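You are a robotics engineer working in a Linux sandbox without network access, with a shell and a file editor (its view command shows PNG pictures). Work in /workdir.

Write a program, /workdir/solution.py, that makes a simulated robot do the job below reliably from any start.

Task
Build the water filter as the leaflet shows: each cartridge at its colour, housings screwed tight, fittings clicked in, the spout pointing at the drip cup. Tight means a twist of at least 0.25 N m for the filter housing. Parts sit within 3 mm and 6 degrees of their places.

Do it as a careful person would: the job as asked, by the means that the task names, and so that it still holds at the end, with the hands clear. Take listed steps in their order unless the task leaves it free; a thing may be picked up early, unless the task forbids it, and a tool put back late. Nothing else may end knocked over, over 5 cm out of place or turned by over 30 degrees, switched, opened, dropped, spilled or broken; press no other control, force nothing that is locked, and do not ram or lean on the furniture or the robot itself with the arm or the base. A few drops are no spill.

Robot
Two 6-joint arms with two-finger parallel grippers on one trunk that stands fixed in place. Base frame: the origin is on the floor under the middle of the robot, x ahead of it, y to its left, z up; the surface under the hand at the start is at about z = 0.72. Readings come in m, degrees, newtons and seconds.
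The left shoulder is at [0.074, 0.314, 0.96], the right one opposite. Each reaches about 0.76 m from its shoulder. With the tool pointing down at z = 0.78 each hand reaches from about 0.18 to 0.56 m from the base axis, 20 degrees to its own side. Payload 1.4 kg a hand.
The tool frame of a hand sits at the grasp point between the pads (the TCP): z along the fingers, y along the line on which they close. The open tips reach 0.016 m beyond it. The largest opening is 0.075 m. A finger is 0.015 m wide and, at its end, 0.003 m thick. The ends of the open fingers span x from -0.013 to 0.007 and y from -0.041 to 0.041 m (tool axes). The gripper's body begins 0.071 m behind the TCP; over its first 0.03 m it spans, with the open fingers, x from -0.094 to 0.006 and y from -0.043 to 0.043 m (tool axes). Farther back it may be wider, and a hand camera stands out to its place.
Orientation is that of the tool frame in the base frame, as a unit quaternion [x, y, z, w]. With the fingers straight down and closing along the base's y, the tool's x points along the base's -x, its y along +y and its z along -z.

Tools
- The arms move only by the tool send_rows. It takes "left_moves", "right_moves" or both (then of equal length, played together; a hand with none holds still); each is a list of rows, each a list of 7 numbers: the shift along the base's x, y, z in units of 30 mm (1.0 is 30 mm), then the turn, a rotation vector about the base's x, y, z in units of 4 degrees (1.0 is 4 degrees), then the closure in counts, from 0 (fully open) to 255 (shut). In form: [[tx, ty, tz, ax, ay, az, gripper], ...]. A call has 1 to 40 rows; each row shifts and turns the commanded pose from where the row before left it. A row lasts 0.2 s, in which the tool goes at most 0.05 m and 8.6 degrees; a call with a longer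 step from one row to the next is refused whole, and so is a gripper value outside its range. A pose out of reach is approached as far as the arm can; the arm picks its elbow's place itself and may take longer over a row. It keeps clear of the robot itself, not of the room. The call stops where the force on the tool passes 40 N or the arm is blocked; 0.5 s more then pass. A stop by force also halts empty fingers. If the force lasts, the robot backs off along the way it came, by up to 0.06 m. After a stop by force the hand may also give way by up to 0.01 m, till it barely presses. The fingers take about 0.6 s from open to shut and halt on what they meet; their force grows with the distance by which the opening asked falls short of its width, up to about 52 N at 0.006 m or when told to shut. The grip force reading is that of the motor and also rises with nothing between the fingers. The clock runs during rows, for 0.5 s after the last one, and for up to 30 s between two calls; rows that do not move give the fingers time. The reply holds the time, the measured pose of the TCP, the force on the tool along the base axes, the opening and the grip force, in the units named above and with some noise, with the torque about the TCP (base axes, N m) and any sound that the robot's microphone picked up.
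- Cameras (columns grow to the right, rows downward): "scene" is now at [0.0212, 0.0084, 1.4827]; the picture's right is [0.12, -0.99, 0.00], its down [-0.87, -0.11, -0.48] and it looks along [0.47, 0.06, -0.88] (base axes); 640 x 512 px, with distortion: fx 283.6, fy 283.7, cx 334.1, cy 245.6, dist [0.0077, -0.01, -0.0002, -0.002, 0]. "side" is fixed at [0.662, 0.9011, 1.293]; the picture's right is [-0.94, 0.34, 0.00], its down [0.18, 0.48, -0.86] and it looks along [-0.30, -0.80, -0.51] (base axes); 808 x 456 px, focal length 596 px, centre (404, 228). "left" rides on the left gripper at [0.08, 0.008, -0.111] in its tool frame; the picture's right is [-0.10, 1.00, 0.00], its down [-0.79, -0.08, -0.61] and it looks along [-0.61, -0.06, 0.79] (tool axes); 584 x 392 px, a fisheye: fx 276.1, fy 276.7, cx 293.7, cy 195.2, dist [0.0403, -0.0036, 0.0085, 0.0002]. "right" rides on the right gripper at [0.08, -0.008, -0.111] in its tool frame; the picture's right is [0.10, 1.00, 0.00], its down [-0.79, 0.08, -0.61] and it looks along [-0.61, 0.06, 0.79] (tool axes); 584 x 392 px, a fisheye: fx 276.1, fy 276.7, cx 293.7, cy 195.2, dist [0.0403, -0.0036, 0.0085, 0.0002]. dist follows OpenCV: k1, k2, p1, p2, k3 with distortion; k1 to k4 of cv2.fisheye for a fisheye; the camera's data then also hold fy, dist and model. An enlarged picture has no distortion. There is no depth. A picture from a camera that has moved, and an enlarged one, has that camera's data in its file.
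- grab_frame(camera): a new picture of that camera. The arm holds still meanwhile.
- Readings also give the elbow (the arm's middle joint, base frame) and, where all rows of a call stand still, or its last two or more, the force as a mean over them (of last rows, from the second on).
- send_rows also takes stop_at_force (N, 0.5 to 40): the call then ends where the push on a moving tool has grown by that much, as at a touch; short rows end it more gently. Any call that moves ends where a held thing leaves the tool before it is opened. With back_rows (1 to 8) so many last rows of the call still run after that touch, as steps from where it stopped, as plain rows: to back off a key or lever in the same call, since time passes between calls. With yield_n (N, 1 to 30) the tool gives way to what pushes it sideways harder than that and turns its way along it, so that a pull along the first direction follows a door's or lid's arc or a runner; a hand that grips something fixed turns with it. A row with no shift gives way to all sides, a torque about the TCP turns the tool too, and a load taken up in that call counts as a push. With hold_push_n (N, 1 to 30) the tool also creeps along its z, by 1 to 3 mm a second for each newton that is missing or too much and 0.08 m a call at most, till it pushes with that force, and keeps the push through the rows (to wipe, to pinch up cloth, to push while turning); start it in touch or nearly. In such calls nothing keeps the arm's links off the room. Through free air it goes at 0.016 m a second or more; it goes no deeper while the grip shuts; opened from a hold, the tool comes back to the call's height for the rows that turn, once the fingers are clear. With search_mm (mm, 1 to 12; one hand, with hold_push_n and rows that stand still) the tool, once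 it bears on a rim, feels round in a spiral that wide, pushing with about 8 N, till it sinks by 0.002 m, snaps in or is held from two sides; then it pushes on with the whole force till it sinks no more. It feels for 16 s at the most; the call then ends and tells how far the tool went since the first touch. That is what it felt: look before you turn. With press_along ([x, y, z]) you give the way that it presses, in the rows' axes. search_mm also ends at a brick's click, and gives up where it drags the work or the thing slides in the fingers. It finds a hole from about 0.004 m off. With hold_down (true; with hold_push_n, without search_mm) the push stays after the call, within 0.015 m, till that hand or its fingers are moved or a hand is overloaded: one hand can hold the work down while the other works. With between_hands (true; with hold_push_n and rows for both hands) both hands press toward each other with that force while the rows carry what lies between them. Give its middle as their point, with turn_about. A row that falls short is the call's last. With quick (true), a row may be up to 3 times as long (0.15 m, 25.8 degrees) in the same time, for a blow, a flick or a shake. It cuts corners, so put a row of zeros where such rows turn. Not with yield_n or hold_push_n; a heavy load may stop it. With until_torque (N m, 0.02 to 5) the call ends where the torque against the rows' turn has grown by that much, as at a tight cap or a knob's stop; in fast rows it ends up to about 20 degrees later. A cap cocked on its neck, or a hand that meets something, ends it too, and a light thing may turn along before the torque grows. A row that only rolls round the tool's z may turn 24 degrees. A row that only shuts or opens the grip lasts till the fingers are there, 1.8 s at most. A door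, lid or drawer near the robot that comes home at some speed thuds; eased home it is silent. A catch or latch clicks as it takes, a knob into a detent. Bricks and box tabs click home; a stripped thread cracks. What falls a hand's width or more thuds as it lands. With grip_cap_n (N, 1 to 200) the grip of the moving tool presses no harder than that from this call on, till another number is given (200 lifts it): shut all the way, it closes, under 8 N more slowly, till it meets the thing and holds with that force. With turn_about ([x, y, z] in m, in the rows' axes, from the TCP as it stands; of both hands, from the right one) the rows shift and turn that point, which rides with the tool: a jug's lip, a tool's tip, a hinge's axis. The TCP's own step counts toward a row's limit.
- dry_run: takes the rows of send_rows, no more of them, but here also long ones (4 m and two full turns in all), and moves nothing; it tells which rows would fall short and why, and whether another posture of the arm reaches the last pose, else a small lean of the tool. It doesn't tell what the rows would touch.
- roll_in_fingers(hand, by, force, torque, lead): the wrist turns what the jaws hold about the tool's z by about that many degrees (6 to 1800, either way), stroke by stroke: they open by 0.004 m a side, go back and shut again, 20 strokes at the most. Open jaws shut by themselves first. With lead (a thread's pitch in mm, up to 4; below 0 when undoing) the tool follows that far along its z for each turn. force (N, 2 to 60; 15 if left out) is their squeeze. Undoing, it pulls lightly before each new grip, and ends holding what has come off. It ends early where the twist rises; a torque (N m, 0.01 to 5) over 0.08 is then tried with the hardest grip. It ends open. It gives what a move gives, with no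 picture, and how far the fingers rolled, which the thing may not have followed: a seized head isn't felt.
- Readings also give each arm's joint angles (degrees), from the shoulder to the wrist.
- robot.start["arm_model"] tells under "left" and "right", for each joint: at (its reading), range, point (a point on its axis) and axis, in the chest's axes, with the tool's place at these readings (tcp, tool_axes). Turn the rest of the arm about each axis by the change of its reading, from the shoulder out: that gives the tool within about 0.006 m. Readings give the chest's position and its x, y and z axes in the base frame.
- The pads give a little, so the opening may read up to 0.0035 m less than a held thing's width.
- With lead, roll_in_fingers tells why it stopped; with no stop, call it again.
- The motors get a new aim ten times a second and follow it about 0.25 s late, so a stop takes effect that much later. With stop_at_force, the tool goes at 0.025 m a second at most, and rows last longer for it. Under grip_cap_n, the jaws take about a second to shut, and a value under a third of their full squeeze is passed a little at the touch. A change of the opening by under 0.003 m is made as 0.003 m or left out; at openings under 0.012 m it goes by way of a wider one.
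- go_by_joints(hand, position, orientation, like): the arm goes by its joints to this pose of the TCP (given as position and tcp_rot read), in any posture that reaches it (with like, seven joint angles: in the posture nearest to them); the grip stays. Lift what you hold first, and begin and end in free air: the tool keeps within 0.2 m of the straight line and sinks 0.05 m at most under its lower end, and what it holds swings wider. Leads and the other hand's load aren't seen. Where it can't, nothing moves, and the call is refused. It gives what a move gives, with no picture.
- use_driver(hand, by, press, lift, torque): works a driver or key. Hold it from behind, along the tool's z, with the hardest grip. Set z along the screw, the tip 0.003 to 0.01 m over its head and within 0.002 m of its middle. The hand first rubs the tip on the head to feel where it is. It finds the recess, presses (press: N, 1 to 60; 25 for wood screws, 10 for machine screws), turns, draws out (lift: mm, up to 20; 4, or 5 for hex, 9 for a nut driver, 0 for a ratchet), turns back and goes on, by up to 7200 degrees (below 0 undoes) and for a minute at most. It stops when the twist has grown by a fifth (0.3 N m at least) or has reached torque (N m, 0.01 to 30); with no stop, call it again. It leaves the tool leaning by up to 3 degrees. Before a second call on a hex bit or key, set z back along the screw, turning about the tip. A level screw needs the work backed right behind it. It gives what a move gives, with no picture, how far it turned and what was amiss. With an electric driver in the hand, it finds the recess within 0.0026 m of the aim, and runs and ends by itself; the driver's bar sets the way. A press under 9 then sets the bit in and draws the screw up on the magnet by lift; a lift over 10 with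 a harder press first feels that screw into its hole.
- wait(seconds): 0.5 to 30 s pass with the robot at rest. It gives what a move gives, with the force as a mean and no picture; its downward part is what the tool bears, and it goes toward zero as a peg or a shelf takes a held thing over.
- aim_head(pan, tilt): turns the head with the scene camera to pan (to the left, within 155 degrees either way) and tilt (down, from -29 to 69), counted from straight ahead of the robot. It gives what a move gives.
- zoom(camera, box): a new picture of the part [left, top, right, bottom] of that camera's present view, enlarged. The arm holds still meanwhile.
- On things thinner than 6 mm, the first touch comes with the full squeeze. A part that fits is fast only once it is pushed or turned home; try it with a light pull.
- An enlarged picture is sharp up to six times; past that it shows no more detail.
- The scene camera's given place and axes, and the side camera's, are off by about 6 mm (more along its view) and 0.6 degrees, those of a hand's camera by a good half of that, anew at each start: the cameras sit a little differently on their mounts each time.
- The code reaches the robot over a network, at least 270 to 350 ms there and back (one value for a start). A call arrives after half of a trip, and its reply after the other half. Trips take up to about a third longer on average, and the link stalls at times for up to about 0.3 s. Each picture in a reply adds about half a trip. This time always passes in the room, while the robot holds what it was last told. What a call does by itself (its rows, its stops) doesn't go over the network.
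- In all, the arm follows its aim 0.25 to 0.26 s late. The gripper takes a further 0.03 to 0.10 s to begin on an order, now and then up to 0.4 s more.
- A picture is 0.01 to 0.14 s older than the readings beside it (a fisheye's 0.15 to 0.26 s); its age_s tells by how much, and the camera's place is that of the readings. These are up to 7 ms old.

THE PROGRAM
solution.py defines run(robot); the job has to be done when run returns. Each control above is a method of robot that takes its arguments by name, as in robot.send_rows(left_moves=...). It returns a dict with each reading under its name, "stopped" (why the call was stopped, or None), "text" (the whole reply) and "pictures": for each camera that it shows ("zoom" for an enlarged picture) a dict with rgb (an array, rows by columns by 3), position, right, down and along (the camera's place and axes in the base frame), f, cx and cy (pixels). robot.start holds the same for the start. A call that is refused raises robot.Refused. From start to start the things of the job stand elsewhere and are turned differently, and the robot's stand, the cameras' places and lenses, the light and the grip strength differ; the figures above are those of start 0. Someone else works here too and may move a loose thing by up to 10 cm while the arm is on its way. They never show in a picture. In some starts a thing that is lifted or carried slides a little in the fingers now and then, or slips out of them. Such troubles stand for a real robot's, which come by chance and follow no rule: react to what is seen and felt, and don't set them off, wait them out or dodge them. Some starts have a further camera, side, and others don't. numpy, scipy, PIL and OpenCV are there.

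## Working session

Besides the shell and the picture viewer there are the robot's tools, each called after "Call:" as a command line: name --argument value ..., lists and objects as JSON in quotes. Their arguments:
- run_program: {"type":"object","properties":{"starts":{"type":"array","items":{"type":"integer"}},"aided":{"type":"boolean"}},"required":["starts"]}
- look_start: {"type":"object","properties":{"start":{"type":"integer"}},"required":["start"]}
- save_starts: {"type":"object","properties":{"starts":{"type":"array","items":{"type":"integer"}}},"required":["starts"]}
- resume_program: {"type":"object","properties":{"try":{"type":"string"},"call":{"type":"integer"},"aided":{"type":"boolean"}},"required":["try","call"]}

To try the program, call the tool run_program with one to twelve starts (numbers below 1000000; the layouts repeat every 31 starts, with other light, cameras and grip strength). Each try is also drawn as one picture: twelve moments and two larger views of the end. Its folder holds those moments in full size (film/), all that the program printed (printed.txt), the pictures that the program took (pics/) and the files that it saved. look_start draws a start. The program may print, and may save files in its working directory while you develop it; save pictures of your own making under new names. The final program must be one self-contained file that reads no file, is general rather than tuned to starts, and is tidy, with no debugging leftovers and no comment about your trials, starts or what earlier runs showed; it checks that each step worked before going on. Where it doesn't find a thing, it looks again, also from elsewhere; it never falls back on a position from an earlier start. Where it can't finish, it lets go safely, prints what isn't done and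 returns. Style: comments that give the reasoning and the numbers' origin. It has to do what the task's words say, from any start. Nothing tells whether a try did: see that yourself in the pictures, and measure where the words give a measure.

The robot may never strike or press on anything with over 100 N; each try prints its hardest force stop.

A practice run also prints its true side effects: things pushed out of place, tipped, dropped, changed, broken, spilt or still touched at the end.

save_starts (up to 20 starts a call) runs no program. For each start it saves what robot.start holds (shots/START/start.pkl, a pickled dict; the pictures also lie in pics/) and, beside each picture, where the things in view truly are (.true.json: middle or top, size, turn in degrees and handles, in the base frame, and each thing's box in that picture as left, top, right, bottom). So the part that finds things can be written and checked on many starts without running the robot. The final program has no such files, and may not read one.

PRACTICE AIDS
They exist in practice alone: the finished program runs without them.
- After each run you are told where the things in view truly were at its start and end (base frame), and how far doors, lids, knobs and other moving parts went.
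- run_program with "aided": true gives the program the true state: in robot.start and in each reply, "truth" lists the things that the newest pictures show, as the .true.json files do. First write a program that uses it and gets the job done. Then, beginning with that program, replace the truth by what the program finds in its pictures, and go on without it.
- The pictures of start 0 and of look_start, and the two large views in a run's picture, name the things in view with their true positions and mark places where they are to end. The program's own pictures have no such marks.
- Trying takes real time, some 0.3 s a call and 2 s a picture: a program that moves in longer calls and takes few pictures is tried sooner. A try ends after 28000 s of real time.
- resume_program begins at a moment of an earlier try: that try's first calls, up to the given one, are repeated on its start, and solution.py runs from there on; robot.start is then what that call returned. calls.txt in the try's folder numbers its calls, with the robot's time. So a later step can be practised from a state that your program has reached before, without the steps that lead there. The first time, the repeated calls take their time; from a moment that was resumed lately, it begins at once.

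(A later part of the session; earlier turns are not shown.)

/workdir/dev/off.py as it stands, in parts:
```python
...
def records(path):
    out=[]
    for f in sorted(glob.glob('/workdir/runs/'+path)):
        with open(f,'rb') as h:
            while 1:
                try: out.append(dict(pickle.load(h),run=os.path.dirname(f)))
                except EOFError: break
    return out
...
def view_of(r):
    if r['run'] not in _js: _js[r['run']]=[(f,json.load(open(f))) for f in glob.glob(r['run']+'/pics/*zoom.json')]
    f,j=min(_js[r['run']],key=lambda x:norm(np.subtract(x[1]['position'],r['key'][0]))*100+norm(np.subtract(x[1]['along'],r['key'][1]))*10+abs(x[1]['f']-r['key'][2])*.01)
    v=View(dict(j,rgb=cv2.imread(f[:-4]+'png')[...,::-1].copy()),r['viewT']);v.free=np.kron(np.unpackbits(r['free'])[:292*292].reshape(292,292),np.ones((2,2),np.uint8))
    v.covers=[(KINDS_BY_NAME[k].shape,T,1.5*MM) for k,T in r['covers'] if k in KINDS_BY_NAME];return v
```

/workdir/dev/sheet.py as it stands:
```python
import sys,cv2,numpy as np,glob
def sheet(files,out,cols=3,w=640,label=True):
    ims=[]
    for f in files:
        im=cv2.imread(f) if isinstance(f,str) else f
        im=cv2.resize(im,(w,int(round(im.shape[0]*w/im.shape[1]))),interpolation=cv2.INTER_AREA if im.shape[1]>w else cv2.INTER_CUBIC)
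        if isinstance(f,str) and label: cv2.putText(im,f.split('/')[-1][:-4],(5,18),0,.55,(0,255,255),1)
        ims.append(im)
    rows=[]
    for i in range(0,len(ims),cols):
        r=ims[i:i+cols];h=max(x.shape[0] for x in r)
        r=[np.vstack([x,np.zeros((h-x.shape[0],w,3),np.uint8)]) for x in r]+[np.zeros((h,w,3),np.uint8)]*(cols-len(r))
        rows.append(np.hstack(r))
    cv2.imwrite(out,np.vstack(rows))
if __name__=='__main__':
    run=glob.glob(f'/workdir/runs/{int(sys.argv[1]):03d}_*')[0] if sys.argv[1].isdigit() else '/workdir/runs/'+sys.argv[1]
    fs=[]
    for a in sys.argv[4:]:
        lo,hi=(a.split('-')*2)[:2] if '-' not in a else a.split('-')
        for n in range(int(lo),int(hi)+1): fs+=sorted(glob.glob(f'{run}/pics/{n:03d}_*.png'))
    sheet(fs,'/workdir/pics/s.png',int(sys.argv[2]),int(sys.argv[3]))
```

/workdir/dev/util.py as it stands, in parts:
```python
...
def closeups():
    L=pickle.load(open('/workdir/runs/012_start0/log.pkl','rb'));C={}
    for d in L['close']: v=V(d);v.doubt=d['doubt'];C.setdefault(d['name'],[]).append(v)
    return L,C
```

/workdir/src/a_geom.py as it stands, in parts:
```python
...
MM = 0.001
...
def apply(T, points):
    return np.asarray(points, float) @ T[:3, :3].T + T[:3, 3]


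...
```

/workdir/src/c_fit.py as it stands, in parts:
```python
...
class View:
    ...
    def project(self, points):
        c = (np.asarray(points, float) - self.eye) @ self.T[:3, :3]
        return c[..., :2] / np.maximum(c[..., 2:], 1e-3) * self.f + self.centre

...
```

```bash
cd /workdir; cat src/h_hands.py dev/hooks.py dev/aid.py dev/x10.py dev/build.py dev/fits.py dev/off.py
```

```text
from f_world import *

# ----------------------------------------------------------------------------------------------
# Looking, picking up and putting down
# ----------------------------------------------------------------------------------------------
SPARE = 14 * MM     # the fingers come and go this much wider than the thing


class Trouble(Exception):
    """A step did not work; the thing is looked for and the step tried again."""


def note(*words):
    pass


class Hands:
    def __init__(self, robot):
        self.robot = robot
        self.arms = {hand: Arm(robot, hand) for hand in SIDE}
        self.world = World()
        self.base = None
        self.mounted = []       # things that ride on the base
        self.active = None

    # ---- moving

    def go(self, arm, q, speed=0.2):
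        if self.active not in (None, arm):
            self.park(self.active)
        self.active = arm
        legs = self.world.route(arm, q)
        if legs is None:
            raise Trouble("no free way")
        for leg in legs:
            stopped = arm.follow([leg], speed)
            if stopped:
                raise Trouble(stopped)

    def park(self, arm):
        self.go(arm, arm.joints_for(pose(attitude(0, 25 * DEG), [0.25, 0.3 * SIDE[arm.hand], 1.03])))
        self.active = None

    def done(self, stopped):
        if stopped:
            raise Trouble(stopped)

    def settle(self, arm, T, point, tolerance):
        """Lands at a pose in free air, until a point of the tool frame is where that pose puts it."""
        for _ in range(4):
            self.done(arm.land(T))
            miss = apply(arm.tcp, point) - apply(T, point)
            note("land", miss / MM, arm.bias[:6] / DEG, arm.bias[6])
            if norm(miss * [1, 1, 0.6]) < tolerance:
                break

    def lift(self, arm, rise):
        while joint_room(arm.joints_for(shifted(arm.tcp, Z * rise))) < 0 < rise:
            rise -= 5 * MM
        self.done(arm.ease_to(shifted(arm.tcp, Z * rise), 6 * MM))

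    # ---- looking

    def shoot(self, arm, points):
        view = arm.shoot(points)
        if arm.held:
            arm.held.T = view.T @ inv(arm.mount) @ arm.in_hand
        return view

    def frame(self, arm, *things):
        """A picture that takes in the things."""
        if arm.held:
            arm.held.T = arm.tcp @ arm.in_hand
        return self.shoot(arm, np.vstack([t.centre + 1.2 * (t.corners - t.centre) for t in things]))

    def locate(self, view, thing, cov, T=None):
        """Fits a thing in a view, leaving out the edges that other things hide."""
        view.covers = [(t.shape, t.T, 1.5 * MM) for t in self.world.things + self.world.screens if t is not thing]
        T = thing.T if T is None else T
        found = fit(view, thing.shape, T, cov)
        for wider in (1.5, 2.5):
            if found.support < 0.7:
                found = max(found, fit(view, thing.shape, T, cov * wider ** 2), key=lambda f: f.support)
        return found

    def see_base(self, arm, view):
        """Places the base, and what rides on it, as this hand sees it now."""
        cov = arm.doubt(self.base.T[:3, 3]) + spread([2 * MM, 2 * MM, MM], [0, 0, DEG])
        level = pose(spin(2, heading(self.base.T[:3, 0])), [*self.base.T[:2, 3], TABLE]) @ BASE.rests[0]
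        found = self.locate(view, self.base, cov, level)
        note("base", found, self.base.T)
        if found.support < 0.5 and found.count > 40:
            raise Trouble("the base is not where it was")
        change = found.T @ inv(self.base.T)
        for thing in [self.base] + self.mounted:
            thing.T = change @ thing.T
        return found.cov

    def see_held(self, arm, view):
        """Measures how the thing sits in the fingers: it may have slid or tipped between the pads."""
        thing, tcp = arm.held, view.T @ inv(arm.mount)
        M = about(thing.T[:3, 3], apply(tcp, TIP)) @ np.kron(np.eye(2), tcp[:3, :3])
        found = self.locate(view, thing, M @ spread(np.array([3, 0.7, 3]) * MM, np.array([1, 4, 1]) * DEG) @ M.T)
        note("held", found, thing.T)
        if found.support < 0.45:
            raise Trouble("it is not seen in the fingers")
        thing.T, arm.in_hand = found.T, inv(tcp) @ found.T

    # ---- choosing grips

    def rise_for(self, thing, T, tcp):
        """How far the hand has to come down from above: fingertips and thing clear of each other."""
        top = apply(T, thing.shape.corners)[:, 2].max()
        return np.maximum(top + 25 * MM - tcp[..., 2, 3], 35 * MM)

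    def grip_costs(self, arm, thing, T, rise=0.0, allowed=True):
        """For each grip of a thing at pose T: what its best turn costs, and which turn that is."""
        kind, before = thing.kind, thing.T
        costs = np.full((len(kind.grips), len(kind.turns)), np.inf)
        chosen = np.flatnonzero(np.broadcast_to(allowed, len(costs)))
        if len(chosen):
            tcp = (T @ kind.turns @ np.array([kind.grips[k].T for k in chosen])[:, None]).reshape(-1, 4, 4)
            opening = np.repeat([min(kind.grips[k].width + SPARE, OPEN) for k in chosen], len(kind.turns))
            thing.T = T
            costs[chosen] = self.world.stance_costs(
                arm, tcp, opening, np.maximum(self.rise_for(thing, T, tcp), rise)).reshape(len(chosen), -1)
            thing.T = before
        return costs.min(1), costs.argmin(1)

    def direct_plan(self, thing, T, rise):
        """The cheapest (cost, arm, grip, turn) that takes a thing from where it is to pose T."""
        plans = []
        for arm in self.arms.values():
            here, turn = self.grip_costs(arm, thing, thing.T)
            cost = here + self.grip_costs(arm, thing, T, rise, np.isfinite(here))[0]
            cost += [grip.cost for grip in thing.kind.grips]
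            k = int(np.argmin(cost))
            plans.append((cost[k], arm, thing.kind.grips[k], turn[k]))
        return min(plans, key=lambda plan: plan[0])

    # ---- picking up and bringing

    def pick(self, arm, thing, grip, turn):
        relative = thing.kind.turns[turn] @ grip.T
        rise = self.rise_for(thing, thing.T, thing.T @ relative)
        self.go(arm, arm.joints_for(shifted(thing.T @ relative, Z * rise)))
        arm.grip(min(grip.width + SPARE, OPEN))
        view = self.frame(arm, thing)
        found = self.locate(view, thing, arm.doubt(thing.T[:3, 3]) + spread([4 * MM, 4 * MM, MM], [DEG, DEG, 4 * DEG]))
        note("pick", found, thing.T)
        if found.support < 0.5:
            raise Trouble("it is not where it was")
        thing.T = found.T
        goal = thing.T @ relative
        self.settle(arm, shifted(goal, Z * (rise - 10 * MM)), TIP, 2.5 * MM)
        self.done(arm.ease_to(goal))
        if norm(apply(arm.tcp, TIP) - apply(goal, TIP)) > 1.6 * MM:
            self.done(arm.ease_to(goal))
        arm.grip(0, grip_cap_n=thing.kind.squeeze)
        note("grip", arm.opening / MM, arm.squeeze, difference(arm.tcp, goal))
        if not -6 * MM < arm.opening - grip.width < 3 * MM:
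            raise Trouble("the fingers did not close on it")
        arm.hold(thing)
        self.width = grip.width
        self.lift(arm, 40 * MM)

    def bring(self, arm, T, rise):
        """Carries the held thing to `rise` above pose T. Returns the turn about its z that suits best."""
        thing = arm.held
        tcp = T @ thing.kind.turns @ inv(arm.in_hand)
        arm.held, thing.T = None, T
        costs = self.world.stance_costs(arm, tcp, min(self.width + SPARE, OPEN), rise)
        arm.held = thing
        k = int(np.argmin(costs))
        if not np.isfinite(costs[k]):
            raise Trouble("it can't be put there with this grip")
        self.go(arm, arm.joints_for(shifted(tcp[k], Z * rise)), 0.15)
        return thing.kind.turns[k]

    def let_go(self, arm):
        thing = arm.held
        arm.hold(None)
        thing.T = arm.tcp @ arm.in_hand
        arm.grip(min(self.width + SPARE, OPEN))
        self.lift(arm, self.rise_for(thing, thing.T, arm.tcp))
import pickle, time, os, sys, glob, traceback
np.set_printoptions(precision=2, suppress=True, linewidth=200)
cv2.setNumThreads(1)
U6=np.repeat([MM,DEG],3)
def dump(name,obj): pickle.dump(obj,open(name+'.pkl','wb'))
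def pack(view): return dict(pic=dict(rgb=view.rgb,f=view.f,cx=view.centre[0]+.5,cy=view.centre[1]+.5),T=view.T)
class Spy:
    calls=0;t=0;log=[];pics=0
    def __init__(s,robot): s._r=robot;s.start=robot.start;s.Refused=robot.Refused
    def __getattr__(s,n):
        f=getattr(s._r,n)
        def g(**k):
            r=f(**k);Spy.calls+=1;Spy.t=r.get('time_s',Spy.t)
            if n=='send_rows' and (r['stopped'] or 'out of reach' in r['text'] or 'sound' in r or 'heard' in r['text']):
                note('REPLY',r['stopped'],{a:b for a,b in r.items() if not a.startswith(('left_','right_','chest','head','time','text','pictures','stopped','truth'))})
            return r
        return g
def note(*w):
    w=list(w)
    if len(w)>2 and isinstance(w[1],Fit):
        f=w[1];w[1:3]=['sup %.2f n %d sh %.2f'%(f.support,f.count,f.share),difference(f.T,w[2])/U6]
    w=[round(float(x),2) if isinstance(x,(float,np.floating)) else x for x in w]
    if w[0]=='grip': w[-1]=w[-1]/U6
    print('#%d %.0fs'%(Spy.calls,Spy.t),*w,file=open('notes.txt','a'))
_read=Arm.read
def _r(self,reply):
    _read(self,reply);self.reply=reply
Arm.read=_r
_send=Arm.send
def _s(self,aims,**k):
    a0,q0=self.aim,self.q;r=_send(self,aims,**k);pickle.dump(dict(call=Spy.calls,hand=self.hand,aim0=a0,q0=q0,aims=np.array(aims),aim=self.aim,q=self.q,force=self.force,torque=self.torque,opening=self.opening,squeeze=self.squeeze,held=self.held and self.held.kind.name,who=sys._getframe(1).f_code.co_name,stop=r),open('moves.pkl','ab'));return r
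Arm.send=_s
_vi=View.__init__
def _v(self,p,T): _vi(self,p,T);self.key=(p.get('position'),p.get('along'),p['f'])
View.__init__=_v
_locate=Hands.locate
def _l(self,view,thing,cov,T=None):
    f=_locate(self,view,thing,cov,T)
    if not hasattr(view,'marked'): view.marked=view.rgb[...,::-1].copy();view.marked[view.free==0]//=2;view.call=Spy.calls
    pickle.dump(dict(call=view.call,kind=thing.kind.name,viewT=view.T,f=view.f,key=view.key,free=np.packbits(view.free[::2,::2]),T0=thing.T if T is None else T,cov=cov,T=f.T,sup=f.support,who=sys._getframe(1).f_code.co_name,covers=[(t.kind.name,t.T) for t in self.world.things if t is not thing]),open('fits.pkl','ab'))
    o=Outline(view,thing.shape,f.T,most=1000)
    if o.count:
        gap,clear=o.match(2*o.grain)
        for u,g,c in zip(o.pixels,gap,clear): cv2.circle(view.marked,tuple((u*16).astype(int).tolist()),16,(0,255,0) if abs(g)<1.2*o.grain and c>.25 else (255,0,255),-1,cv2.LINE_AA,4)
    os.makedirs('fits',exist_ok=True);cv2.imwrite('fits/%04d.jpg'%view.call,view.marked)
    return f
Hands.locate=_l
class _P(pickle.Pickler):
    def persistent_id(s,o):
        if isinstance(o,Spy): return 'robot'
        if isinstance(o,Kind) and o.name in KINDS_BY_NAME: return 'K'+o.name
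        if isinstance(o,Shape):
            for k in KINDS_BY_NAME.values():
                if k.shape is o: return 'S'+k.name
        if isinstance(o,type) and o.__name__ in globals() and globals()[o.__name__] is o and o.__module__==Arm.__module__: return 'C'+o.__name__
KINDS_BY_NAME={k.name:k for k in [v for v in list(globals().values()) if isinstance(v,Kind)]+CARTRIDGES}
def checkpoint(job,tag):
    for a in job.arms.values(): a.reply=None;a.heard=''
    with open('ck_%s.pkl'%tag,'wb') as f: _P(f).dump((Spy.calls,job))
    print('checkpoint',tag,'call',Spy.calls)
def restore(robot,path):
    class U(pickle.Unpickler):
        def persistent_load(s,p): return robot if p=='robot' else globals()[p[1:]] if p[0]=='C' else KINDS_BY_NAME[p[1:]] if p[0]=='K' else KINDS_BY_NAME[p[1:]].shape
    Spy.calls,job=U(open(glob.glob('/workdir/runs/'+path)[0],'rb')).load()
    for t in job.world.things: t.shape=t.kind.shape;t.T=pose(Rotation.from_matrix(t.T[:3,:3]).as_matrix(),t.T[:3,3])
    for a in job.arms.values():
        if not hasattr(a,'bias_cov'): a.bias,a.bias_cov=np.zeros(7),np.diag(np.r_[[0.15*DEG]*6,0]**2)
    return job
def rel(job,thing,seat): 
    T=inv(job.base.T@seat)@thing.T;return np.r_[T[:3,3]/MM,T[:2,2]/DEG]
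def see_both(job,arm,at,r=.075):
    arm.held.T=arm.tcp@arm.in_hand;c=apply(job.base.T,at)
    v=job.shoot(arm,np.vstack([arm.held.corners,c+r*np.array([X,-X,Y,-Y])]));job.see_held(arm,v);job.see_base(arm,v)
def see_seated(job,arm,thing,seat,r=.075,cov=None):
    c=(job.base.T@seat)[:3,3];thing.T=job.base.T@seat
    v=job.shoot(arm,np.vstack([thing.corners,c+r*np.array([X,-X,Y,-Y])]));job.see_base(arm,v)
    f=job.locate(v,thing,spread(np.array([2,2,8])*MM,6*DEG) if cov is None else cov,job.base.T@seat);thing.T=f.T;note('seated',f.support,f.count,rel(job,thing,seat))
def brief(r): return {a:b for a,b in r.items() if not a.startswith(('left_','right_','left j','right j','chest','head','time','text','pictures','truth'))}
class Put:
    def __init__(s,job,thing,seat,entry,mate=None,arm=None):
        s.job,s.thing,s.seat,s.entry,s.mate=job,thing,seat,entry*MM,mate;s.aim=seat;s.arm=arm;s.S=np.eye(4)
    def fetch(s):
        job,thing=s.job,s.thing;rise=s.entry+.025
        cost,arm,grip,turn=job.direct_plan(thing,job.base.T@s.seat,rise+.005);note('PLAN',thing.kind.name,cost,arm.hand,thing.kind.grips.index(grip),turn);s.arm=arm
        if not np.isfinite(cost): raise Trouble('no plan')
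        job.pick(arm,thing,grip,turn);job.see_held(arm,job.frame(arm,thing));s.S=job.bring(arm,job.base.T@s.seat,rise);return s
    def goal(s,up,off=(0,0)): B=s.job.base.T;return shifted(B@s.aim@s.S,B[:3,:3]@np.r_[off,up])@inv(s.arm.in_hand)
    def look(s,mate=True):
        job,arm,seat=s.job,s.arm,s.seat
        arm.held.T=arm.tcp@arm.in_hand;c=apply(job.base.T,seat[:3,3]*[1,.3,0]+[0,0,.03])
        v=job.shoot(arm,np.vstack([arm.held.corners,c+.08*np.array([X,-X,Y,-Y])]));job.see_held(arm,v);cov=job.see_base(arm,v)
        if s.mate and mate:
            m=s.mate;T=job.base.T@at(seat[0,3]/MM,COLLAR_Y,DECK+(0 if m.kind is not DISC else CAP_TOP));M=about(T[:3,3],job.base.T[:3,3])
            f=job.locate(v,m,M@cov@M.T+spread(np.array([.5,.5,.3] if m.kind is not DISC else [2,2,.3])*MM,1.2*DEG),T);m.T=f.T
            top=apply(inv(job.base.T)@f.T,Z*(.11 if m.kind is not DISC else .005));s.aim=pose(seat[:3,:3],[top[0],top[1],seat[2,3]]);note('mate',f.support,(s.aim-seat)[:2,3]/MM)
        s.state('seen')
    def state(s,tag): s.thing.T=s.arm.tcp@s.arm.in_hand;r=rel(s.job,s.thing,s.aim);note(tag,r,s.arm.force);return r[2]*MM
    def enter(s,entry=None,depth=.009):
        job,arm=s.job,s.arm;entry=s.entry if entry is None else entry
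        for attempt in range(5):
            s.look();job.settle(arm,s.goal(entry+.01),arm.in_hand[:3,3],1.5*MM)
            if attempt==0: s.look(entry+.01>s.entry and not(s.mate and entry<.02))
            if depth<=0: arm.ease_to(s.goal(entry),2*MM);s.state('at');return
            R=.0015*min(attempt,2);n=18+6*min(attempt,2)
            arm.shake([s.goal(entry+.007-(.007+depth)*k/n,R*min(1,k/(n*.5),(n-k)/3)*np.array([np.cos(k*.7),np.sin(k*.7)])) for k in range(1,n+1)])
            if s.state('entered')<entry-min(.0035,depth*.5): return
            job.lift(arm,.015)
        raise Trouble('stuck')
    def down(s,h): s.arm.ease_to(s.goal(h));return s.state('down')
    def leave(s): s.job.let_go(s.arm);see_seated(s.job,s.arm,s.thing,s.seat,.09);s.job.mounted.append(s.thing)
at=lambda x,y,z,yaw=0: pose(spin(2,yaw*DEG),np.array([x,y,z])*MM)
def candidates(arm,B,n,rng,far=.45,zs=(.95,1.03),box=((.2,.48),(-.08,.3))):
    h=arm.hand;s=SIDE[h];cand=[]
    for _ in range(40):
        N=2000
        p=np.stack([rng.uniform(*box[0],N),rng.uniform(*box[1],N)*s,rng.uniform(*zs,N)],1);d=p-waist(h)
        T=poses(attitude(np.arctan2(d[:,1],d[:,0])+rng.uniform(-70,70,N)*DEG,rng.uniform(-15,50,N)*DEG,rng.uniform(-70,70,N)*DEG),p);q=arm.joints_for(T)
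        C=T@arm.mount;c=np.einsum('nji,nj->ni',C[:,:3,:3],B-C[:,:3,3]);_,pl,_=chain(h,np.nan_to_num(q))
        ok=np.all(q>LOW+6*DEG,1)&np.all(q<HIGH-6*DEG,1)&(c[:,2]>0)&(abs(c[:,0]/c[:,2])<.6)&(c[:,1]/c[:,2]>-.9)&(c[:,1]/c[:,2]<-.25)&(C[:,2,3]>.94)&(np.linalg.norm(c,axis=1)<far)&(pl[:,4,1]>-.34)&(C[:,1,3]>-.38)
        cand+=list(q[ok])
        if len(cand)>n: break
    return cand[:n]
def aided_start(robot):
    job=Hands(robot);W=job.world;truth=robot.start['truth']
    up=lambda x,y,z,yaw=0: pose(spin(2,yaw*DEG),[x,y,z])
    for t in truth:
        k=[k for n,k in KINDS_BY_NAME.items() if n in t['name']][0];x,y,z=t['centre']
        if t['tilt']>30:
            R=spin(2,(t['yaw']-90*(k is NIPPLE))*DEG)@spin(1,np.pi/2);T=pose(R,np.array([x,y,z])-R@[0,0,.012 if k is NIPPLE else .065])
        else: T=up(x,y,TABLE,t['yaw'])@k.rests[0]
        W.things.append(Thing(k,T))
    job.base=W.things[0]
    W.things+=[Thing(RACK,up(.326,.071,TABLE,-81)),Thing(BLOCK,up(.422,-.229,TABLE,-.6)),Thing(SPOUT,up(.422,-.228,TABLE+.0255,89.6))]
    R=spin(2,-104*DEG)@spin(1,np.pi/2);W.things.append(Thing(KNOB,pose(R,np.array([.576,-.246,.734])-R@[0,0,.012])))
    W.room+=[obstacle((-1,-1,0),(2,-.47,2)),obstacle((.78,-1,0),(2,2,2)),obstacle((.3,.48,0),(.6,.9,.80))]
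    W.screens=[obstacle((0,-.215,0),(.02,.215,.305),pose(spin(1,28*DEG),[.605,.03,TABLE])),obstacle((0,-.215,0),(.02,.215,.305),pose(spin(1,28*DEG),[.605,.69,TABLE]))]
    base=job.base.T;B=base[:3,3]+[0,0,.03];corners=apply(base,[[x,y,.03] for x in (-.16,.16) for y in (-.1,.1)])
    for h,arm in job.arms.items(): arm.follow([arm.joints_for(pose(attitude(0,25*DEG),[.25,.3*SIDE[h],1.03]))])
    for h,arm in job.arms.items():
        print('fingers',arm.find_fingers())
        S=[];rng=np.random.default_rng(1);cand=candidates(arm,B,150,rng)
        Js=[arm.error_jacobian(q,np.zeros(6),B)/np.r_[[.6*MM]*3,[.15*DEG]*3][:,None]*ERROR_SIZE for q in cand];H=np.eye(30);chosen=[]
        for _ in range(8):
            k=int(np.argmax([np.linalg.slogdet(H+J.T@J)[1] for J in Js]));H+=Js[k].T@Js[k];chosen.append(cand[k])
        while chosen:
            q=chosen.pop(int(np.argmin([norm(c-arm.q) for c in chosen])))
            arm.follow([q],.25)
            v=arm.shoot(corners);f=fit(v,BASE.shape,base,arm.doubt(base[:3,3])*2);note('cal',f,base)
            if f.support>.6: S.append((v.q,v.side,inv(v.T)@f.T,f.cov));calibrate(arm,S,base,False)
        job.park(arm)
    return job
def resync(robot,arm):
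    T=forward(arm.hand,arm.q);r=robot.go_by_joints(hand=arm.hand,position=T[:3,3].tolist(),orientation=Rotation.from_matrix(T[:3,:3]).as_quat().tolist());q=arm.q;arm.read(r);arm.aim=q;arm.bias[:]=0
def run(robot):
    robot=Spy(robot);job=restore(robot,'024_start0/ck_screwed.pkl');of=lambda k:[t for t in job.world.things if t.kind is k]
    for a in job.arms.values(): resync(robot,a)
    p=Put(job,of(CUP)[0],at(FRAME_X,FRAME_Y,SHELF),4.4).fetch();p.enter(depth=.006);p.look();p.leave()
    checkpoint(job,'cup')
    p=Put(job,of(GRID)[0],at(FRAME_X,FRAME_Y,SHELF+3),16.6).fetch();p.enter();p.down(-.002);p.look();p.leave()
    checkpoint(job,'grid')
    x,top,_=SOCKETS['spout'];p=Put(job,of(SPOUT)[0],at(x,SOCKET_Y,top,180),14).fetch();p.enter();p.down(-.002);p.look();job.S=p.S
    checkpoint(job,'spout')
"""build.py [experiment.py|-] : concatenates src/*.py into solution.py; with an argument adds dev hooks"""
import sys,glob,re
parts=[]
for f in sorted(glob.glob('/workdir/src/*.py')):
    t=re.sub(r'^from [a-z]_\w+ import \*\n','',open(f).read(),flags=re.M).strip('\n')
    parts.append(t)
for f in sys.argv[1:2]:
    parts.append(open('/workdir/dev/hooks.py').read())
    if f!='-': parts.append(open(f).read())
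open('/workdir/solution.py','w').write('\n\n\n'.join(parts)+'\n')
compile(open('/workdir/solution.py').read(),'solution.py','exec')
import sys,glob;sys.path[:0]=['/workdir/dev']
from sheet import *
run=sorted(glob.glob('/workdir/runs/'+sys.argv[1]+'*'))[0];fs=sorted(glob.glob(run+'/fits/*.jpg'))
sel=[f for f in fs if any(int(a.split('-')[0])<=int(f[-8:-4])<=int(a.split('-')[-1]) for a in sys.argv[4:])] if len(sys.argv)>4 else fs
sheet(sel,'/workdir/pics/s.png',int(sys.argv[2]),int(sys.argv[3]))
"offline: from off import *  -> names of solution.py; job=restore(None,'013_start0/ck_cal.pkl')"
import sys;sys.path[:0]=['/workdir/dev']
exec(compile(open('/workdir/solution.py').read(),'solution.py','exec'),globals())
from sheet import sheet
def note(*w):
    w=list(w)
    if len(w)>2 and isinstance(w[1],Fit):
        f=w[1];w[1:3]=['sup %.2f n %d sh %.2f'%(f.support,f.count,f.share),difference(f.T,w[2])/U6]
    print(*w)

import json
def records(path):
    out=[]
    for f in sorted(glob.glob('/workdir/runs/'+path)):
        with open(f,'rb') as h:
            while 1:
                try: out.append(dict(pickle.load(h),run=os.path.dirname(f)))
                except EOFError: break
    return out
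_js={}
def view_of(r):
    if r['run'] not in _js: _js[r['run']]=[(f,json.load(open(f))) for f in glob.glob(r['run']+'/pics/*zoom.json')]
    f,j=min(_js[r['run']],key=lambda x:norm(np.subtract(x[1]['position'],r['key'][0]))*100+norm(np.subtract(x[1]['along'],r['key'][1]))*10+abs(x[1]['f']-r['key'][2])*.01)
    v=View(dict(j,rgb=cv2.imread(f[:-4]+'png')[...,::-1].copy()),r['viewT']);v.free=np.kron(np.unpackbits(r['free'])[:292*292].reshape(292,292),np.ones((2,2),np.uint8))
    v.covers=[(KINDS_BY_NAME[k].shape,T,1.5*MM) for k,T in r['covers'] if k in KINDS_BY_NAME];return v
```

```bash
cd /workdir; tail -45 runs/027_start0/notes.txt; cat dev/util.py; cat dev/x9.py
```

```text
#509 925s entered [-0.82 -1.26  6.66  0.23  0.29] [-0.4  0.2 -1.1]
#510 928s down [ 0.93  1.62  0.58 -0.12 -0.52] [ 1.  -0.2 -0.4]
#511 928s held sup 0.90 n 88 sh 0.52 [ 0.08 -0.89  0.63 -0.83  0.15 -0.24]
#511 928s base sup 0.90 n 147 sh 0.28 [-0.21 -0.59 -0.17 -0.05 -0.   -0.09]
#511 928s seen [ 1.29  1.88  1.41 -0.92 -0.43] [ 1.  -0.2 -0.4]
#514 933s base sup 0.94 n 136 sh 0.27 [0.21 1.18 0.06 0.04 0.06 0.2 ]
#514 933s seated 0.96 139 [ 0.58  1.94  1.28 -0.72  0.26]
#514 933s PLAN spout 1.07 right 14 0
#518 945s pick sup 0.84 n 144 sh 0.85 [ 0.1   4.98 -1.86 -1.39  0.24 -0.14]
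#519 948s land [ 0.12 -0.43 -1.07] [ 0.02 -0.04 -0.03  0.07  0.02 -0.07] 0.0
#522 958s grip 8.3 52.0 [-1.24  0.2  -0.26  0.04  0.04  0.04]
#524 961s held sup 0.70 n 87 sh 0.54 [-0.45 -4.19  3.7  -4.22 -0.8   0.35]
#526 965s held sup 0.83 n 82 sh 0.54 [ -0.48  -6.62  -1.07 -10.51   0.78   0.3 ]
#526 965s base sup 0.94 n 241 sh 0.47 [ 0.44  0.45  0.8   0.25 -0.15 -0.03]
#526 965s seen [-9.68  1.57 34.86 11.48 -0.33] [-8.4 -7.3 -0.3]
#527 969s land [-3.03 -1.36 -3.47] [-0.03 -0.04 -0.16  0.1   0.12 -0.15] 0.28
#528 972s land [-0.75 -0.72 -3.47] [-0.02 -0.2  -0.05 -0.01  0.1  -0.18] 0.38
#529 975s land [-1.38 -1.24 -0.52] [-0.   -0.15 -0.1  -0.1   0.08 -0.17] 0.41
#530 978s land [-0.17 -0.88 -0.16] [ 0.01 -0.11 -0.16 -0.1   0.12 -0.16] 0.41
#531 978s held sup 0.72 n 82 sh 0.54 [-0.23  1.97 -1.35 -0.46  0.2   0.01]
#531 978s base sup 0.95 n 195 sh 0.46 [ 0.67 -0.61  0.06 -0.07 -0.14 -0.05]
#531 978s seen [ 1.48  1.01 22.51  0.53 -0.28] [-2.  -0.2  0.1]
#532 984s entered [ 5.87 -5.73 15.2  -1.34  1.64] [0.7 0.8 0.1]
#534 987s held sup 0.74 n 86 sh 0.56 [-0.02  2.93 -1.28 -1.09  0.19  0.  ]
#534 987s base sup 0.93 n 181 sh 0.42 [-0.36  0.1  -0.09  0.01 -0.02  0.05]
#534 987s seen [ 8.45 -4.12 27.27 -0.    1.46] [-0.1  0.4 -1.8]
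#535 990s land [-0.28  1.92  0.  ] [-0.07 -0.16 -0.08 -0.11  0.14 -0.16] 0.42
#536 993s land [-1.13 -0.51 -1.09] [-0.06 -0.19 -0.09 -0.15  0.1  -0.18] 0.42
#537 1000s entered [ 5.59 -5.29 15.79 -1.49  1.56] [0.6 0.  0.9]
#539 1002s held sup 0.69 n 84 sh 0.55 [-0.31 -3.06  1.56 -0.14  0.22 -0.05]
#539 1002s base sup 0.92 n 184 sh 0.43 [ 0.06  0.2  -0.08 -0.02  0.03 -0.02]
#539 1002s seen [ 1.   -5.62 30.68 -1.11  1.41] [-2.  -0.7 -1.1]
#540 1006s land [1.17 0.09 0.18] [-0.02 -0.24 -0.03 -0.12  0.05 -0.18] 0.42
#541 1014s entered [ 5.34 -4.5  13.   -1.44  1.98] [-0.7 -0.5  0.1]
#543 1017s held sup 0.74 n 86 sh 0.56 [ 0.4   2.26 -0.24 -0.14 -0.41  0.01]
#543 1017s base sup 0.93 n 175 sh 0.41 [ 0.44 -0.74  0.18  0.02 -0.04 -0.07]
#543 1017s seen [ 8.42 -2.98 27.37 -1.28  2.33] [ 3.9  1.6 -1.8]
#544 1020s land [0.38 0.51 0.02] [-0.06 -0.24  0.01 -0.16  0.11 -0.15] 0.42
#545 1028s entered [ 6.59 -4.84 16.83 -1.73  1.7 ] [3.8 1.1 0. ]
#547 1031s held sup 0.71 n 85 sh 0.55 [-0.39  0.1  -0.2   1.98  0.43  0.04]
#547 1031s base sup 0.92 n 178 sh 0.42 [-0.51  1.13 -0.39 -0.    0.05  0.12]
#547 1031s seen [ 5.77 -4.76 33.51 -3.76  1.27] [ 1.3  1.  -0.4]
#548 1034s land [-1.33 -1.66 -0.78] [-0.02 -0.2  -0.08 -0.22  0.07 -0.12] 0.42
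#549 1037s land [-1.12  0.18 -0.03] [-0.04 -0.14 -0.26 -0.    0.08 -0.15] 0.42
#550 1045s entered [ 7.32 -5.48 16.15 -1.84  1.98] [-2.2 -1.  -0.9]
import sys,pickle,glob,time
sys.path[:0]=['/workdir/src','/workdir/dev']
from c_fit import *
from sheet import sheet
import k as K
np.set_printoptions(precision=3,suppress=True,linewidth=200)
def campose(p): 
    R=np.array([p['right'],p['down'],p['along']]).T;u,_,v=np.linalg.svd(R);return pose(u@v,p['position'])
def draw(view,items,scale=1,crop=None):
    im=cv2.resize(view.rgb[...,::-1].copy(),None,fx=scale,fy=scale,interpolation=cv2.INTER_CUBIC)
    for it in items:
        shape,T=it[:2]
        o=Outline(view,shape,T,most=2000)
        if o.count==0: continue
        gap,clear=o.match(2*o.grain)
        for u,g,c in zip(o.pixels,gap,clear):
            col=it[2] if len(it)>2 else (0,255,0) if abs(g)<1.2*o.grain and c>.25 else (255,0,255)
            cv2.circle(im,tuple((((u+.5)*scale-.5)*16).astype(int).tolist()),14,col,-1,cv2.LINE_AA,4)
    if crop is not None:
        u=np.vstack([Outline(view,it[0],it[1]).pixels for it in items])*scale
        if len(u):
            c=(u.min(0)+u.max(0))/2;h=(u.max(0)-u.min(0)).max()/2*crop+8
            im=cv2.getRectSubPix(im,(int(2*h),int(2*h)),(float(int(c[0]))+.5,float(int(c[1]))+.5))
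    return im
def bundle(make,params,obs,rounds=(8,6,4,3,2,2),fixed=(),verbose=True):
    "obs: list of [view,T,cov]; fits shape params (dict) and poses"
    names=[k for k in params if k not in fixed];params=dict(params);priors=[o[1] for o in obs]
    for reach in rounds:
        shape=make(params);alts=[];eps=[]
        for k in names:
            for e in (.02,-.02):
                a=make({**params,k:params[k]+e})
                if a.rows.shape==shape.rows.shape and a.flanks.shape==shape.flanks.shape: break
            alts.append(a);eps.append(e)
        H=np.eye(len(names))*0.05;g=np.zeros(len(names));sup=[]
        for o,T0 in zip(obs,priors):
            view,T,cov=o[:3];info=np.linalg.inv(cov)
            for it in range(2):
                ol=Outline(view,shape,T,most=3000);gap,clear=ol.match(reach)
                J=np.einsum('ni,nia->na',ol.normal,ol.motion);w=clear/(1+(gap/(.35*reach))**2)
                A=(J.T*w)@J+info;d=np.linalg.solve(A,(J.T*w)@gap-info@difference(T,T0))
                if it==0: T=nudged(T,d)
            eye=apply(inv(T),view.eye)
            Jp=np.stack([((view.project(apply(T,a.seen_from(eye)[0][ol.index]))-ol.pixels)*ol.normal).sum(1)/e for a,e in zip(alts,eps)],1)
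            Bm=(J.T*w)@Jp;H+=(Jp.T*w)@Jp-Bm.T@np.linalg.solve(A,Bm);g+=(Jp.T*w)@gap-Bm.T@d
            o[1]=nudged(T,d);sup.append(((np.abs(gap)<1.2)&(clear>.25)).mean())
        dp=np.linalg.solve(H,g)
        for k_,x in zip(names,dp): params[k_]+=float(x)
        if verbose: print(reach,np.mean(sup).round(3),np.min(sup).round(2),{k:round(v,2) for k,v in params.items()} if reach==rounds[-1] else '')
    return params
def truthpose(t,zoff=None):
    R=rot(Z*t['yaw']*DEG)@rot(X*t['tilt']*DEG);return pose(R,np.array(t['centre'])-R@[0,0,t['size'][2]/2])
def V(d): 
    v=View(d['pic'],d['T']);return v
def ortho(view,o,u,w,ur,wr,px=600,step=10,gain=1.3):
    "picture of plane o+a*u+b*w (mm ranges), b upward"
    s=px/max(ur[1]-ur[0],wr[1]-wr[0]);a=ur[0]+(np.arange(px)+.5)/s;b=wr[1]-(np.arange(px)+.5)/s
    P=np.asarray(o)+(a[None,:,None]*np.asarray(u)+b[:,None,None]*np.asarray(w))*MM
    im=cv2.remap(view.rgb[...,::-1].copy(),view.project(P).astype(np.float32),None,cv2.INTER_CUBIC)
    im=(255*(im/255.)**(1/gain)).astype(np.uint8);g=im.copy()
    for k in range(int(np.ceil(ur[0]/step)),int(ur[1]//step)+1):
        x=int(round((k*step-ur[0])*s-.5));cv2.line(g,(x,0),(x,px),(255,255,0),1);cv2.putText(im,str(k*step),(x-8,px-4),0,.36,(0,255,255),1);cv2.putText(g,str(k*step),(x-8,px-4),0,.36,(0,255,255),1)
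    for k in range(int(np.ceil(wr[0]/step)),int(wr[1]//step)+1):
        y=int(round((wr[1]-k*step)*s-.5));cv2.line(g,(0,y),(px,y),(255,255,0),1);cv2.putText(im,str(k*step),(1,y+4),0,.36,(0,255,255),1);cv2.putText(g,str(k*step),(1,y+4),0,.36,(0,255,255),1)
    return cv2.addWeighted(im,.65,g,.35,0)
def side(view,o,axis,*a,**k):
    axis=unit(axis);u=unit(np.cross(axis,view.eye-o));return ortho(view,o,u,axis,*a,**k)
def flat(view,o,yaw,*a,**k): R=rot(Z*yaw*DEG);return ortho(view,o,R[:,0],R[:,1],*a,**k)
def tri(views,pix):
    A=np.zeros((3,3));b=np.zeros(3)
    for v,p in zip(views,pix): d=unit(v.rays(p));M=np.eye(3)-np.outer(d,d);A+=M;b+=M@v.eye
    return np.linalg.solve(A,b)
def closeups():
    L=pickle.load(open('/workdir/runs/012_start0/log.pkl','rb'));C={}
    for d in L['close']: v=V(d);v.doubt=d['doubt'];C.setdefault(d['name'],[]).append(v)
    return L,C
def run(robot):
    robot=Spy(robot);job=restore(robot,'024_start0/ck_screwed.pkl');of=lambda k:[t for t in job.world.things if t.kind is k]
    arm=job.arms['left'];thing=of(HOUSING)[1];seat=at(0,COLLAR_Y,DECK+4);c=(job.base.T@seat)[:3,3]
    G=lambda b,z=.113,lean=40: pose(c_:=None) if 0 else pose(attitude(b*DEG,lean*DEG),c+Z*z-attitude(b*DEG,lean*DEG)@PAD)
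    job.go(arm,arm.joints_for(shifted(G(-25),Z*.05)))
    T=forward('left',arm.q);r=robot.go_by_joints(hand='left',position=T[:3,3].tolist(),orientation=Rotation.from_matrix(T[:3,:3]).as_quat().tolist());q=arm.q;arm.read(r);arm.aim=q;note(brief(r),(arm.q-q)/DEG);arm.bias[:]=0
    def see():
        v=job.shoot(arm,np.vstack([thing.corners,c+.09*np.array([X,-X,Y,-Y])]));job.see_base(arm,v);f=job.locate(v,thing,spread(np.array([1,1,3])*MM,1*DEG));thing.T=f.T;note('H',f.support,rel(job,thing,seat),heading(job.base.T[:3,0])/DEG,job.base.T[:3,3]/MM)
    for k in range(3): job.settle(arm,shifted(G(-25),Z*.03),PAD,.1*MM if k==0 else .01);
    see();c=(job.base.T@seat)[:3,3];arm.ease_to(G(-25));see();arm.grip(0,grip_cap_n=40);arm.ease_to(G(-25));q0=arm.q;T0=arm.tcp;note('grip',arm.opening/MM,arm.squeeze)
    def twist(tag):
        T=forward(arm.hand,arm.q);p=apply(T,PAD);J=jacobian(arm.hand,arm.q,p)
        W=np.linalg.solve(J.T,STIFFNESS*(arm.aim-arm.q-arm.bias_rows(arm.q)@arm.bias));note(tag,difference(arm.tcp,T0)/U6,'W',W,'R',arm.force,arm.torque)
    twist('rest');qr=arm.aim
    for tq in (.2,.4,.6,.8,1.0,1.3,0,-.2,-.4,-.6,-.8,0):
        a=q0+arm.bias_rows(q0)@arm.bias+arm.lead_for(q0,np.r_[0,0,0,0,0,-tq],apply(forward('left',q0),PAD))
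        band=arm.dead_band(q0)*[1,-1,1,-1,-1,1]
        arm.send([a+band*A for A in (1.5,-1.5,1.3,-1.1,.9,-.5,0,0,0)]);twist(tq)
        if tq==0: see()
    arm.grip(.068);job.lift(arm,.05)
```

View /workdir/pics/s.png

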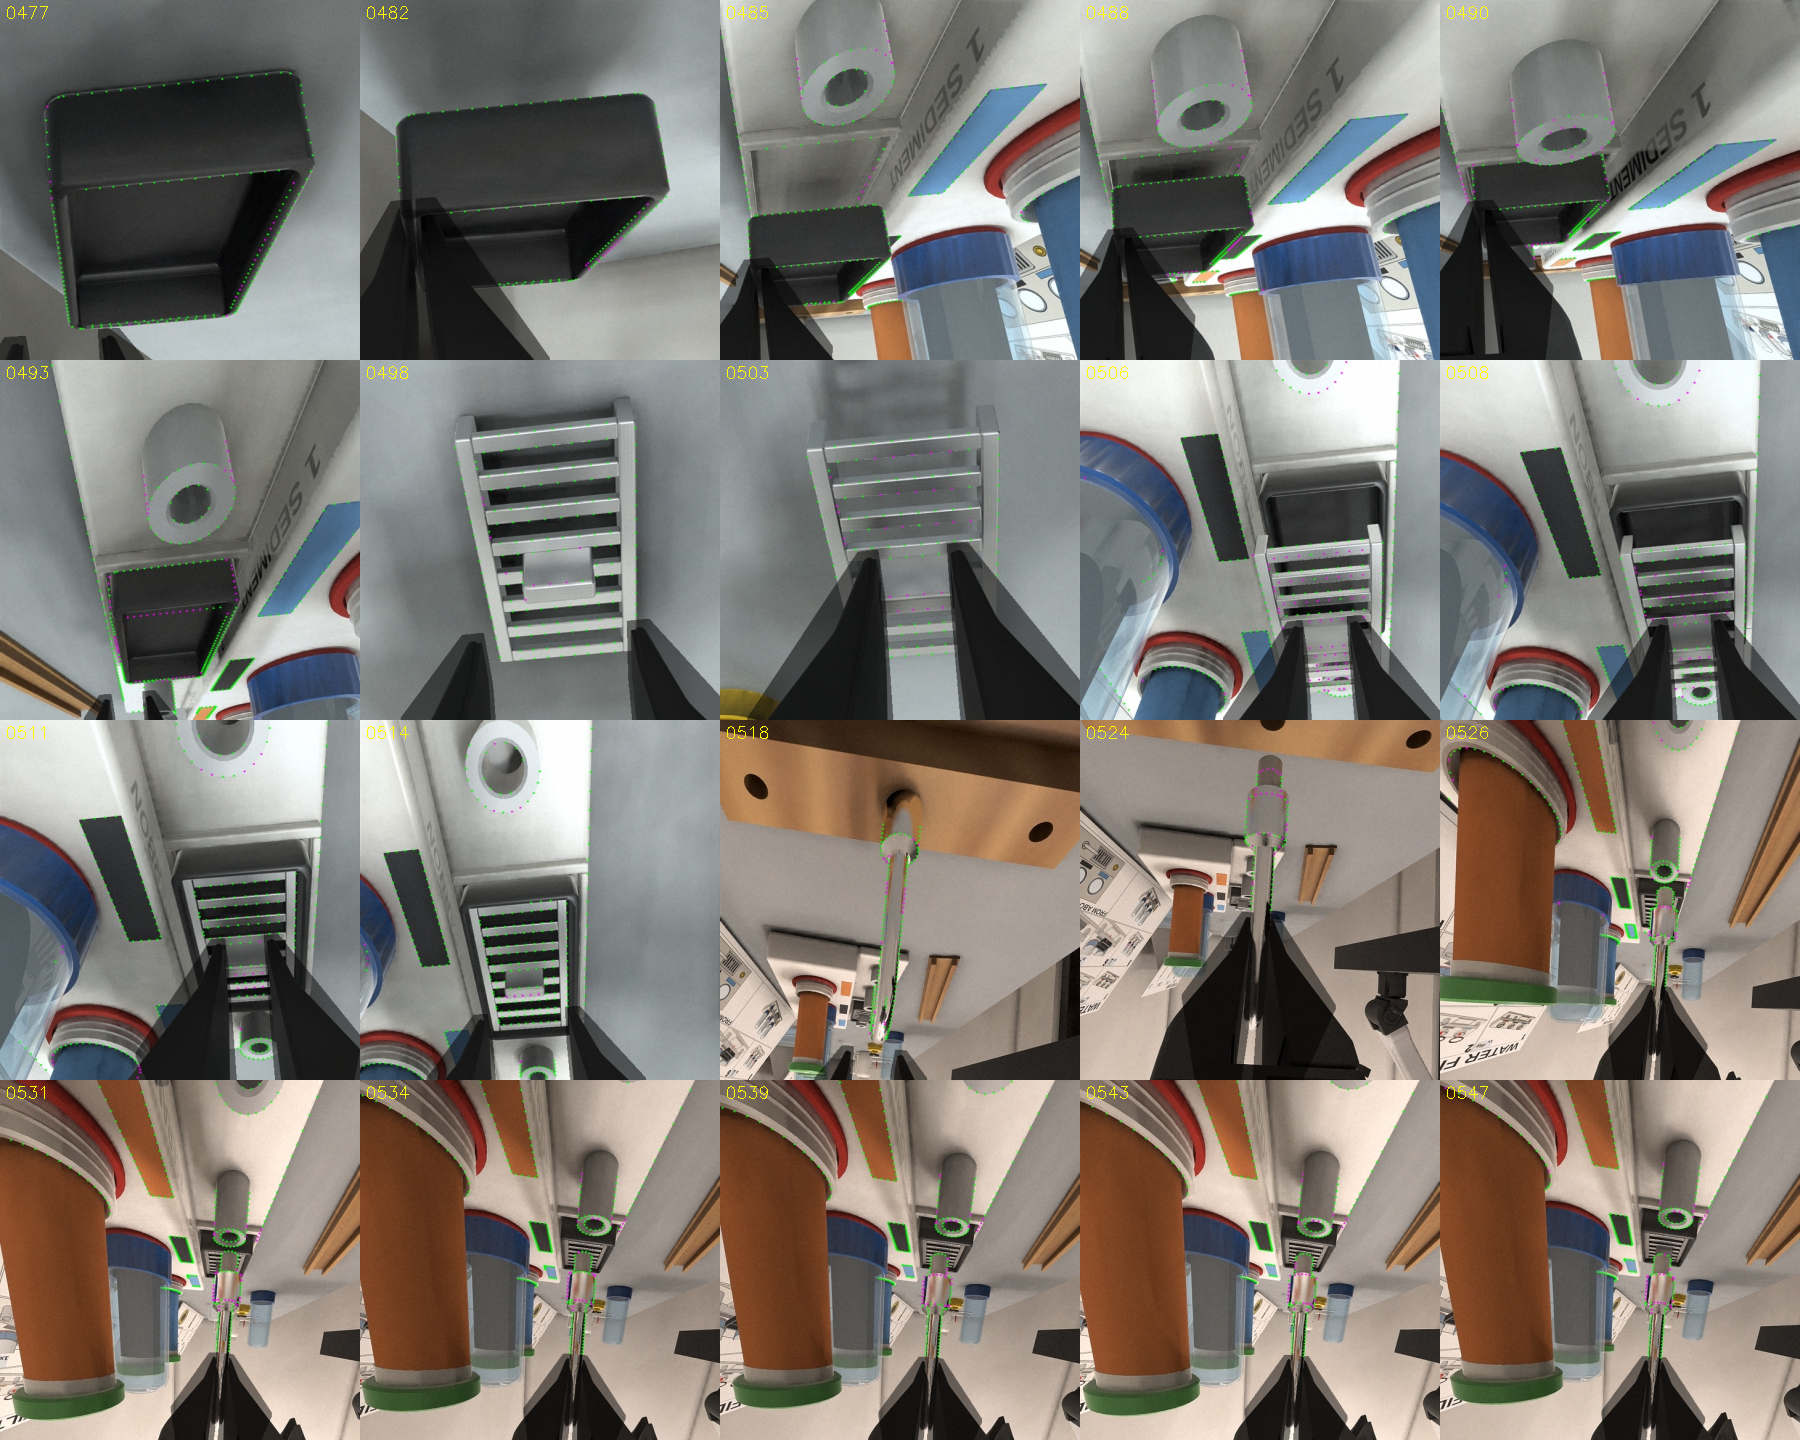

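View /workdir/start0/pics/000_scene.png

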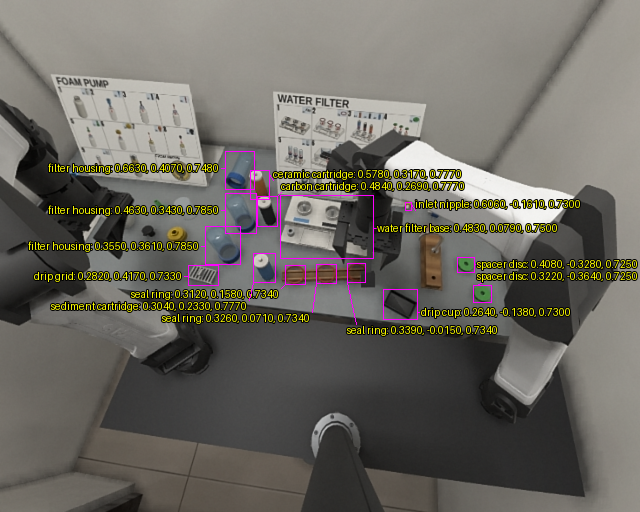

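```bash
cd /workdir; cat > /tmp/a.py <<'E'
import sys;sys.path[:0]=['/workdir/dev']
from off import *
import util
L,C=util.closeups()
R=[r for r in records('027_start0/fits.pkl') if r['kind']=='spout']
ims=[]
def crop(v,T,pts,px=600):
    u=v.project(apply(T,np.array(pts)*MM));c=(u.min(0)+u.max(0))/2;h=(u.max(0)-u.min(0)).max()/2*1.15
    M=np.array([[px/2/h,0,px/2-c[0]*px/2/h],[0,px/2/h,px/2-c[1]*px/2/h]])
    return cv2.warpAffine(v.rgb[...,::-1].copy(),M,(px,px),flags=cv2.INTER_CUBIC)
for r in R[:4]:
    v=view_of(r);ims.append(crop(v,r['T'],[[0,0,-20],[0,0,45]],450))
for v in C['spout']: ims.append(cv2.resize(v.rgb[...,::-1].copy(),(450,450)))
print(len(C['spout']),{k:len(v) for k,v in C.items()})
while len(ims)%4: ims.append(ims[0]*0)
cv2.imwrite('pics/s.png',np.vstack([np.hstack(ims[i:i+4]) for i in range(0,len(ims),4)]))
E
python3 /tmp/a.py
```

```text
3 {'grid': 3, 'sed': 3, 'carbon': 3, 'hstand': 3, 'hlie': 3, 'ring': 3, 'leaflet': 3, 'cup': 3, 'rack': 3, 'disc': 3, 'nipple': 3, 'knob': 3, 'spout': 3, 'frame': 3}
```

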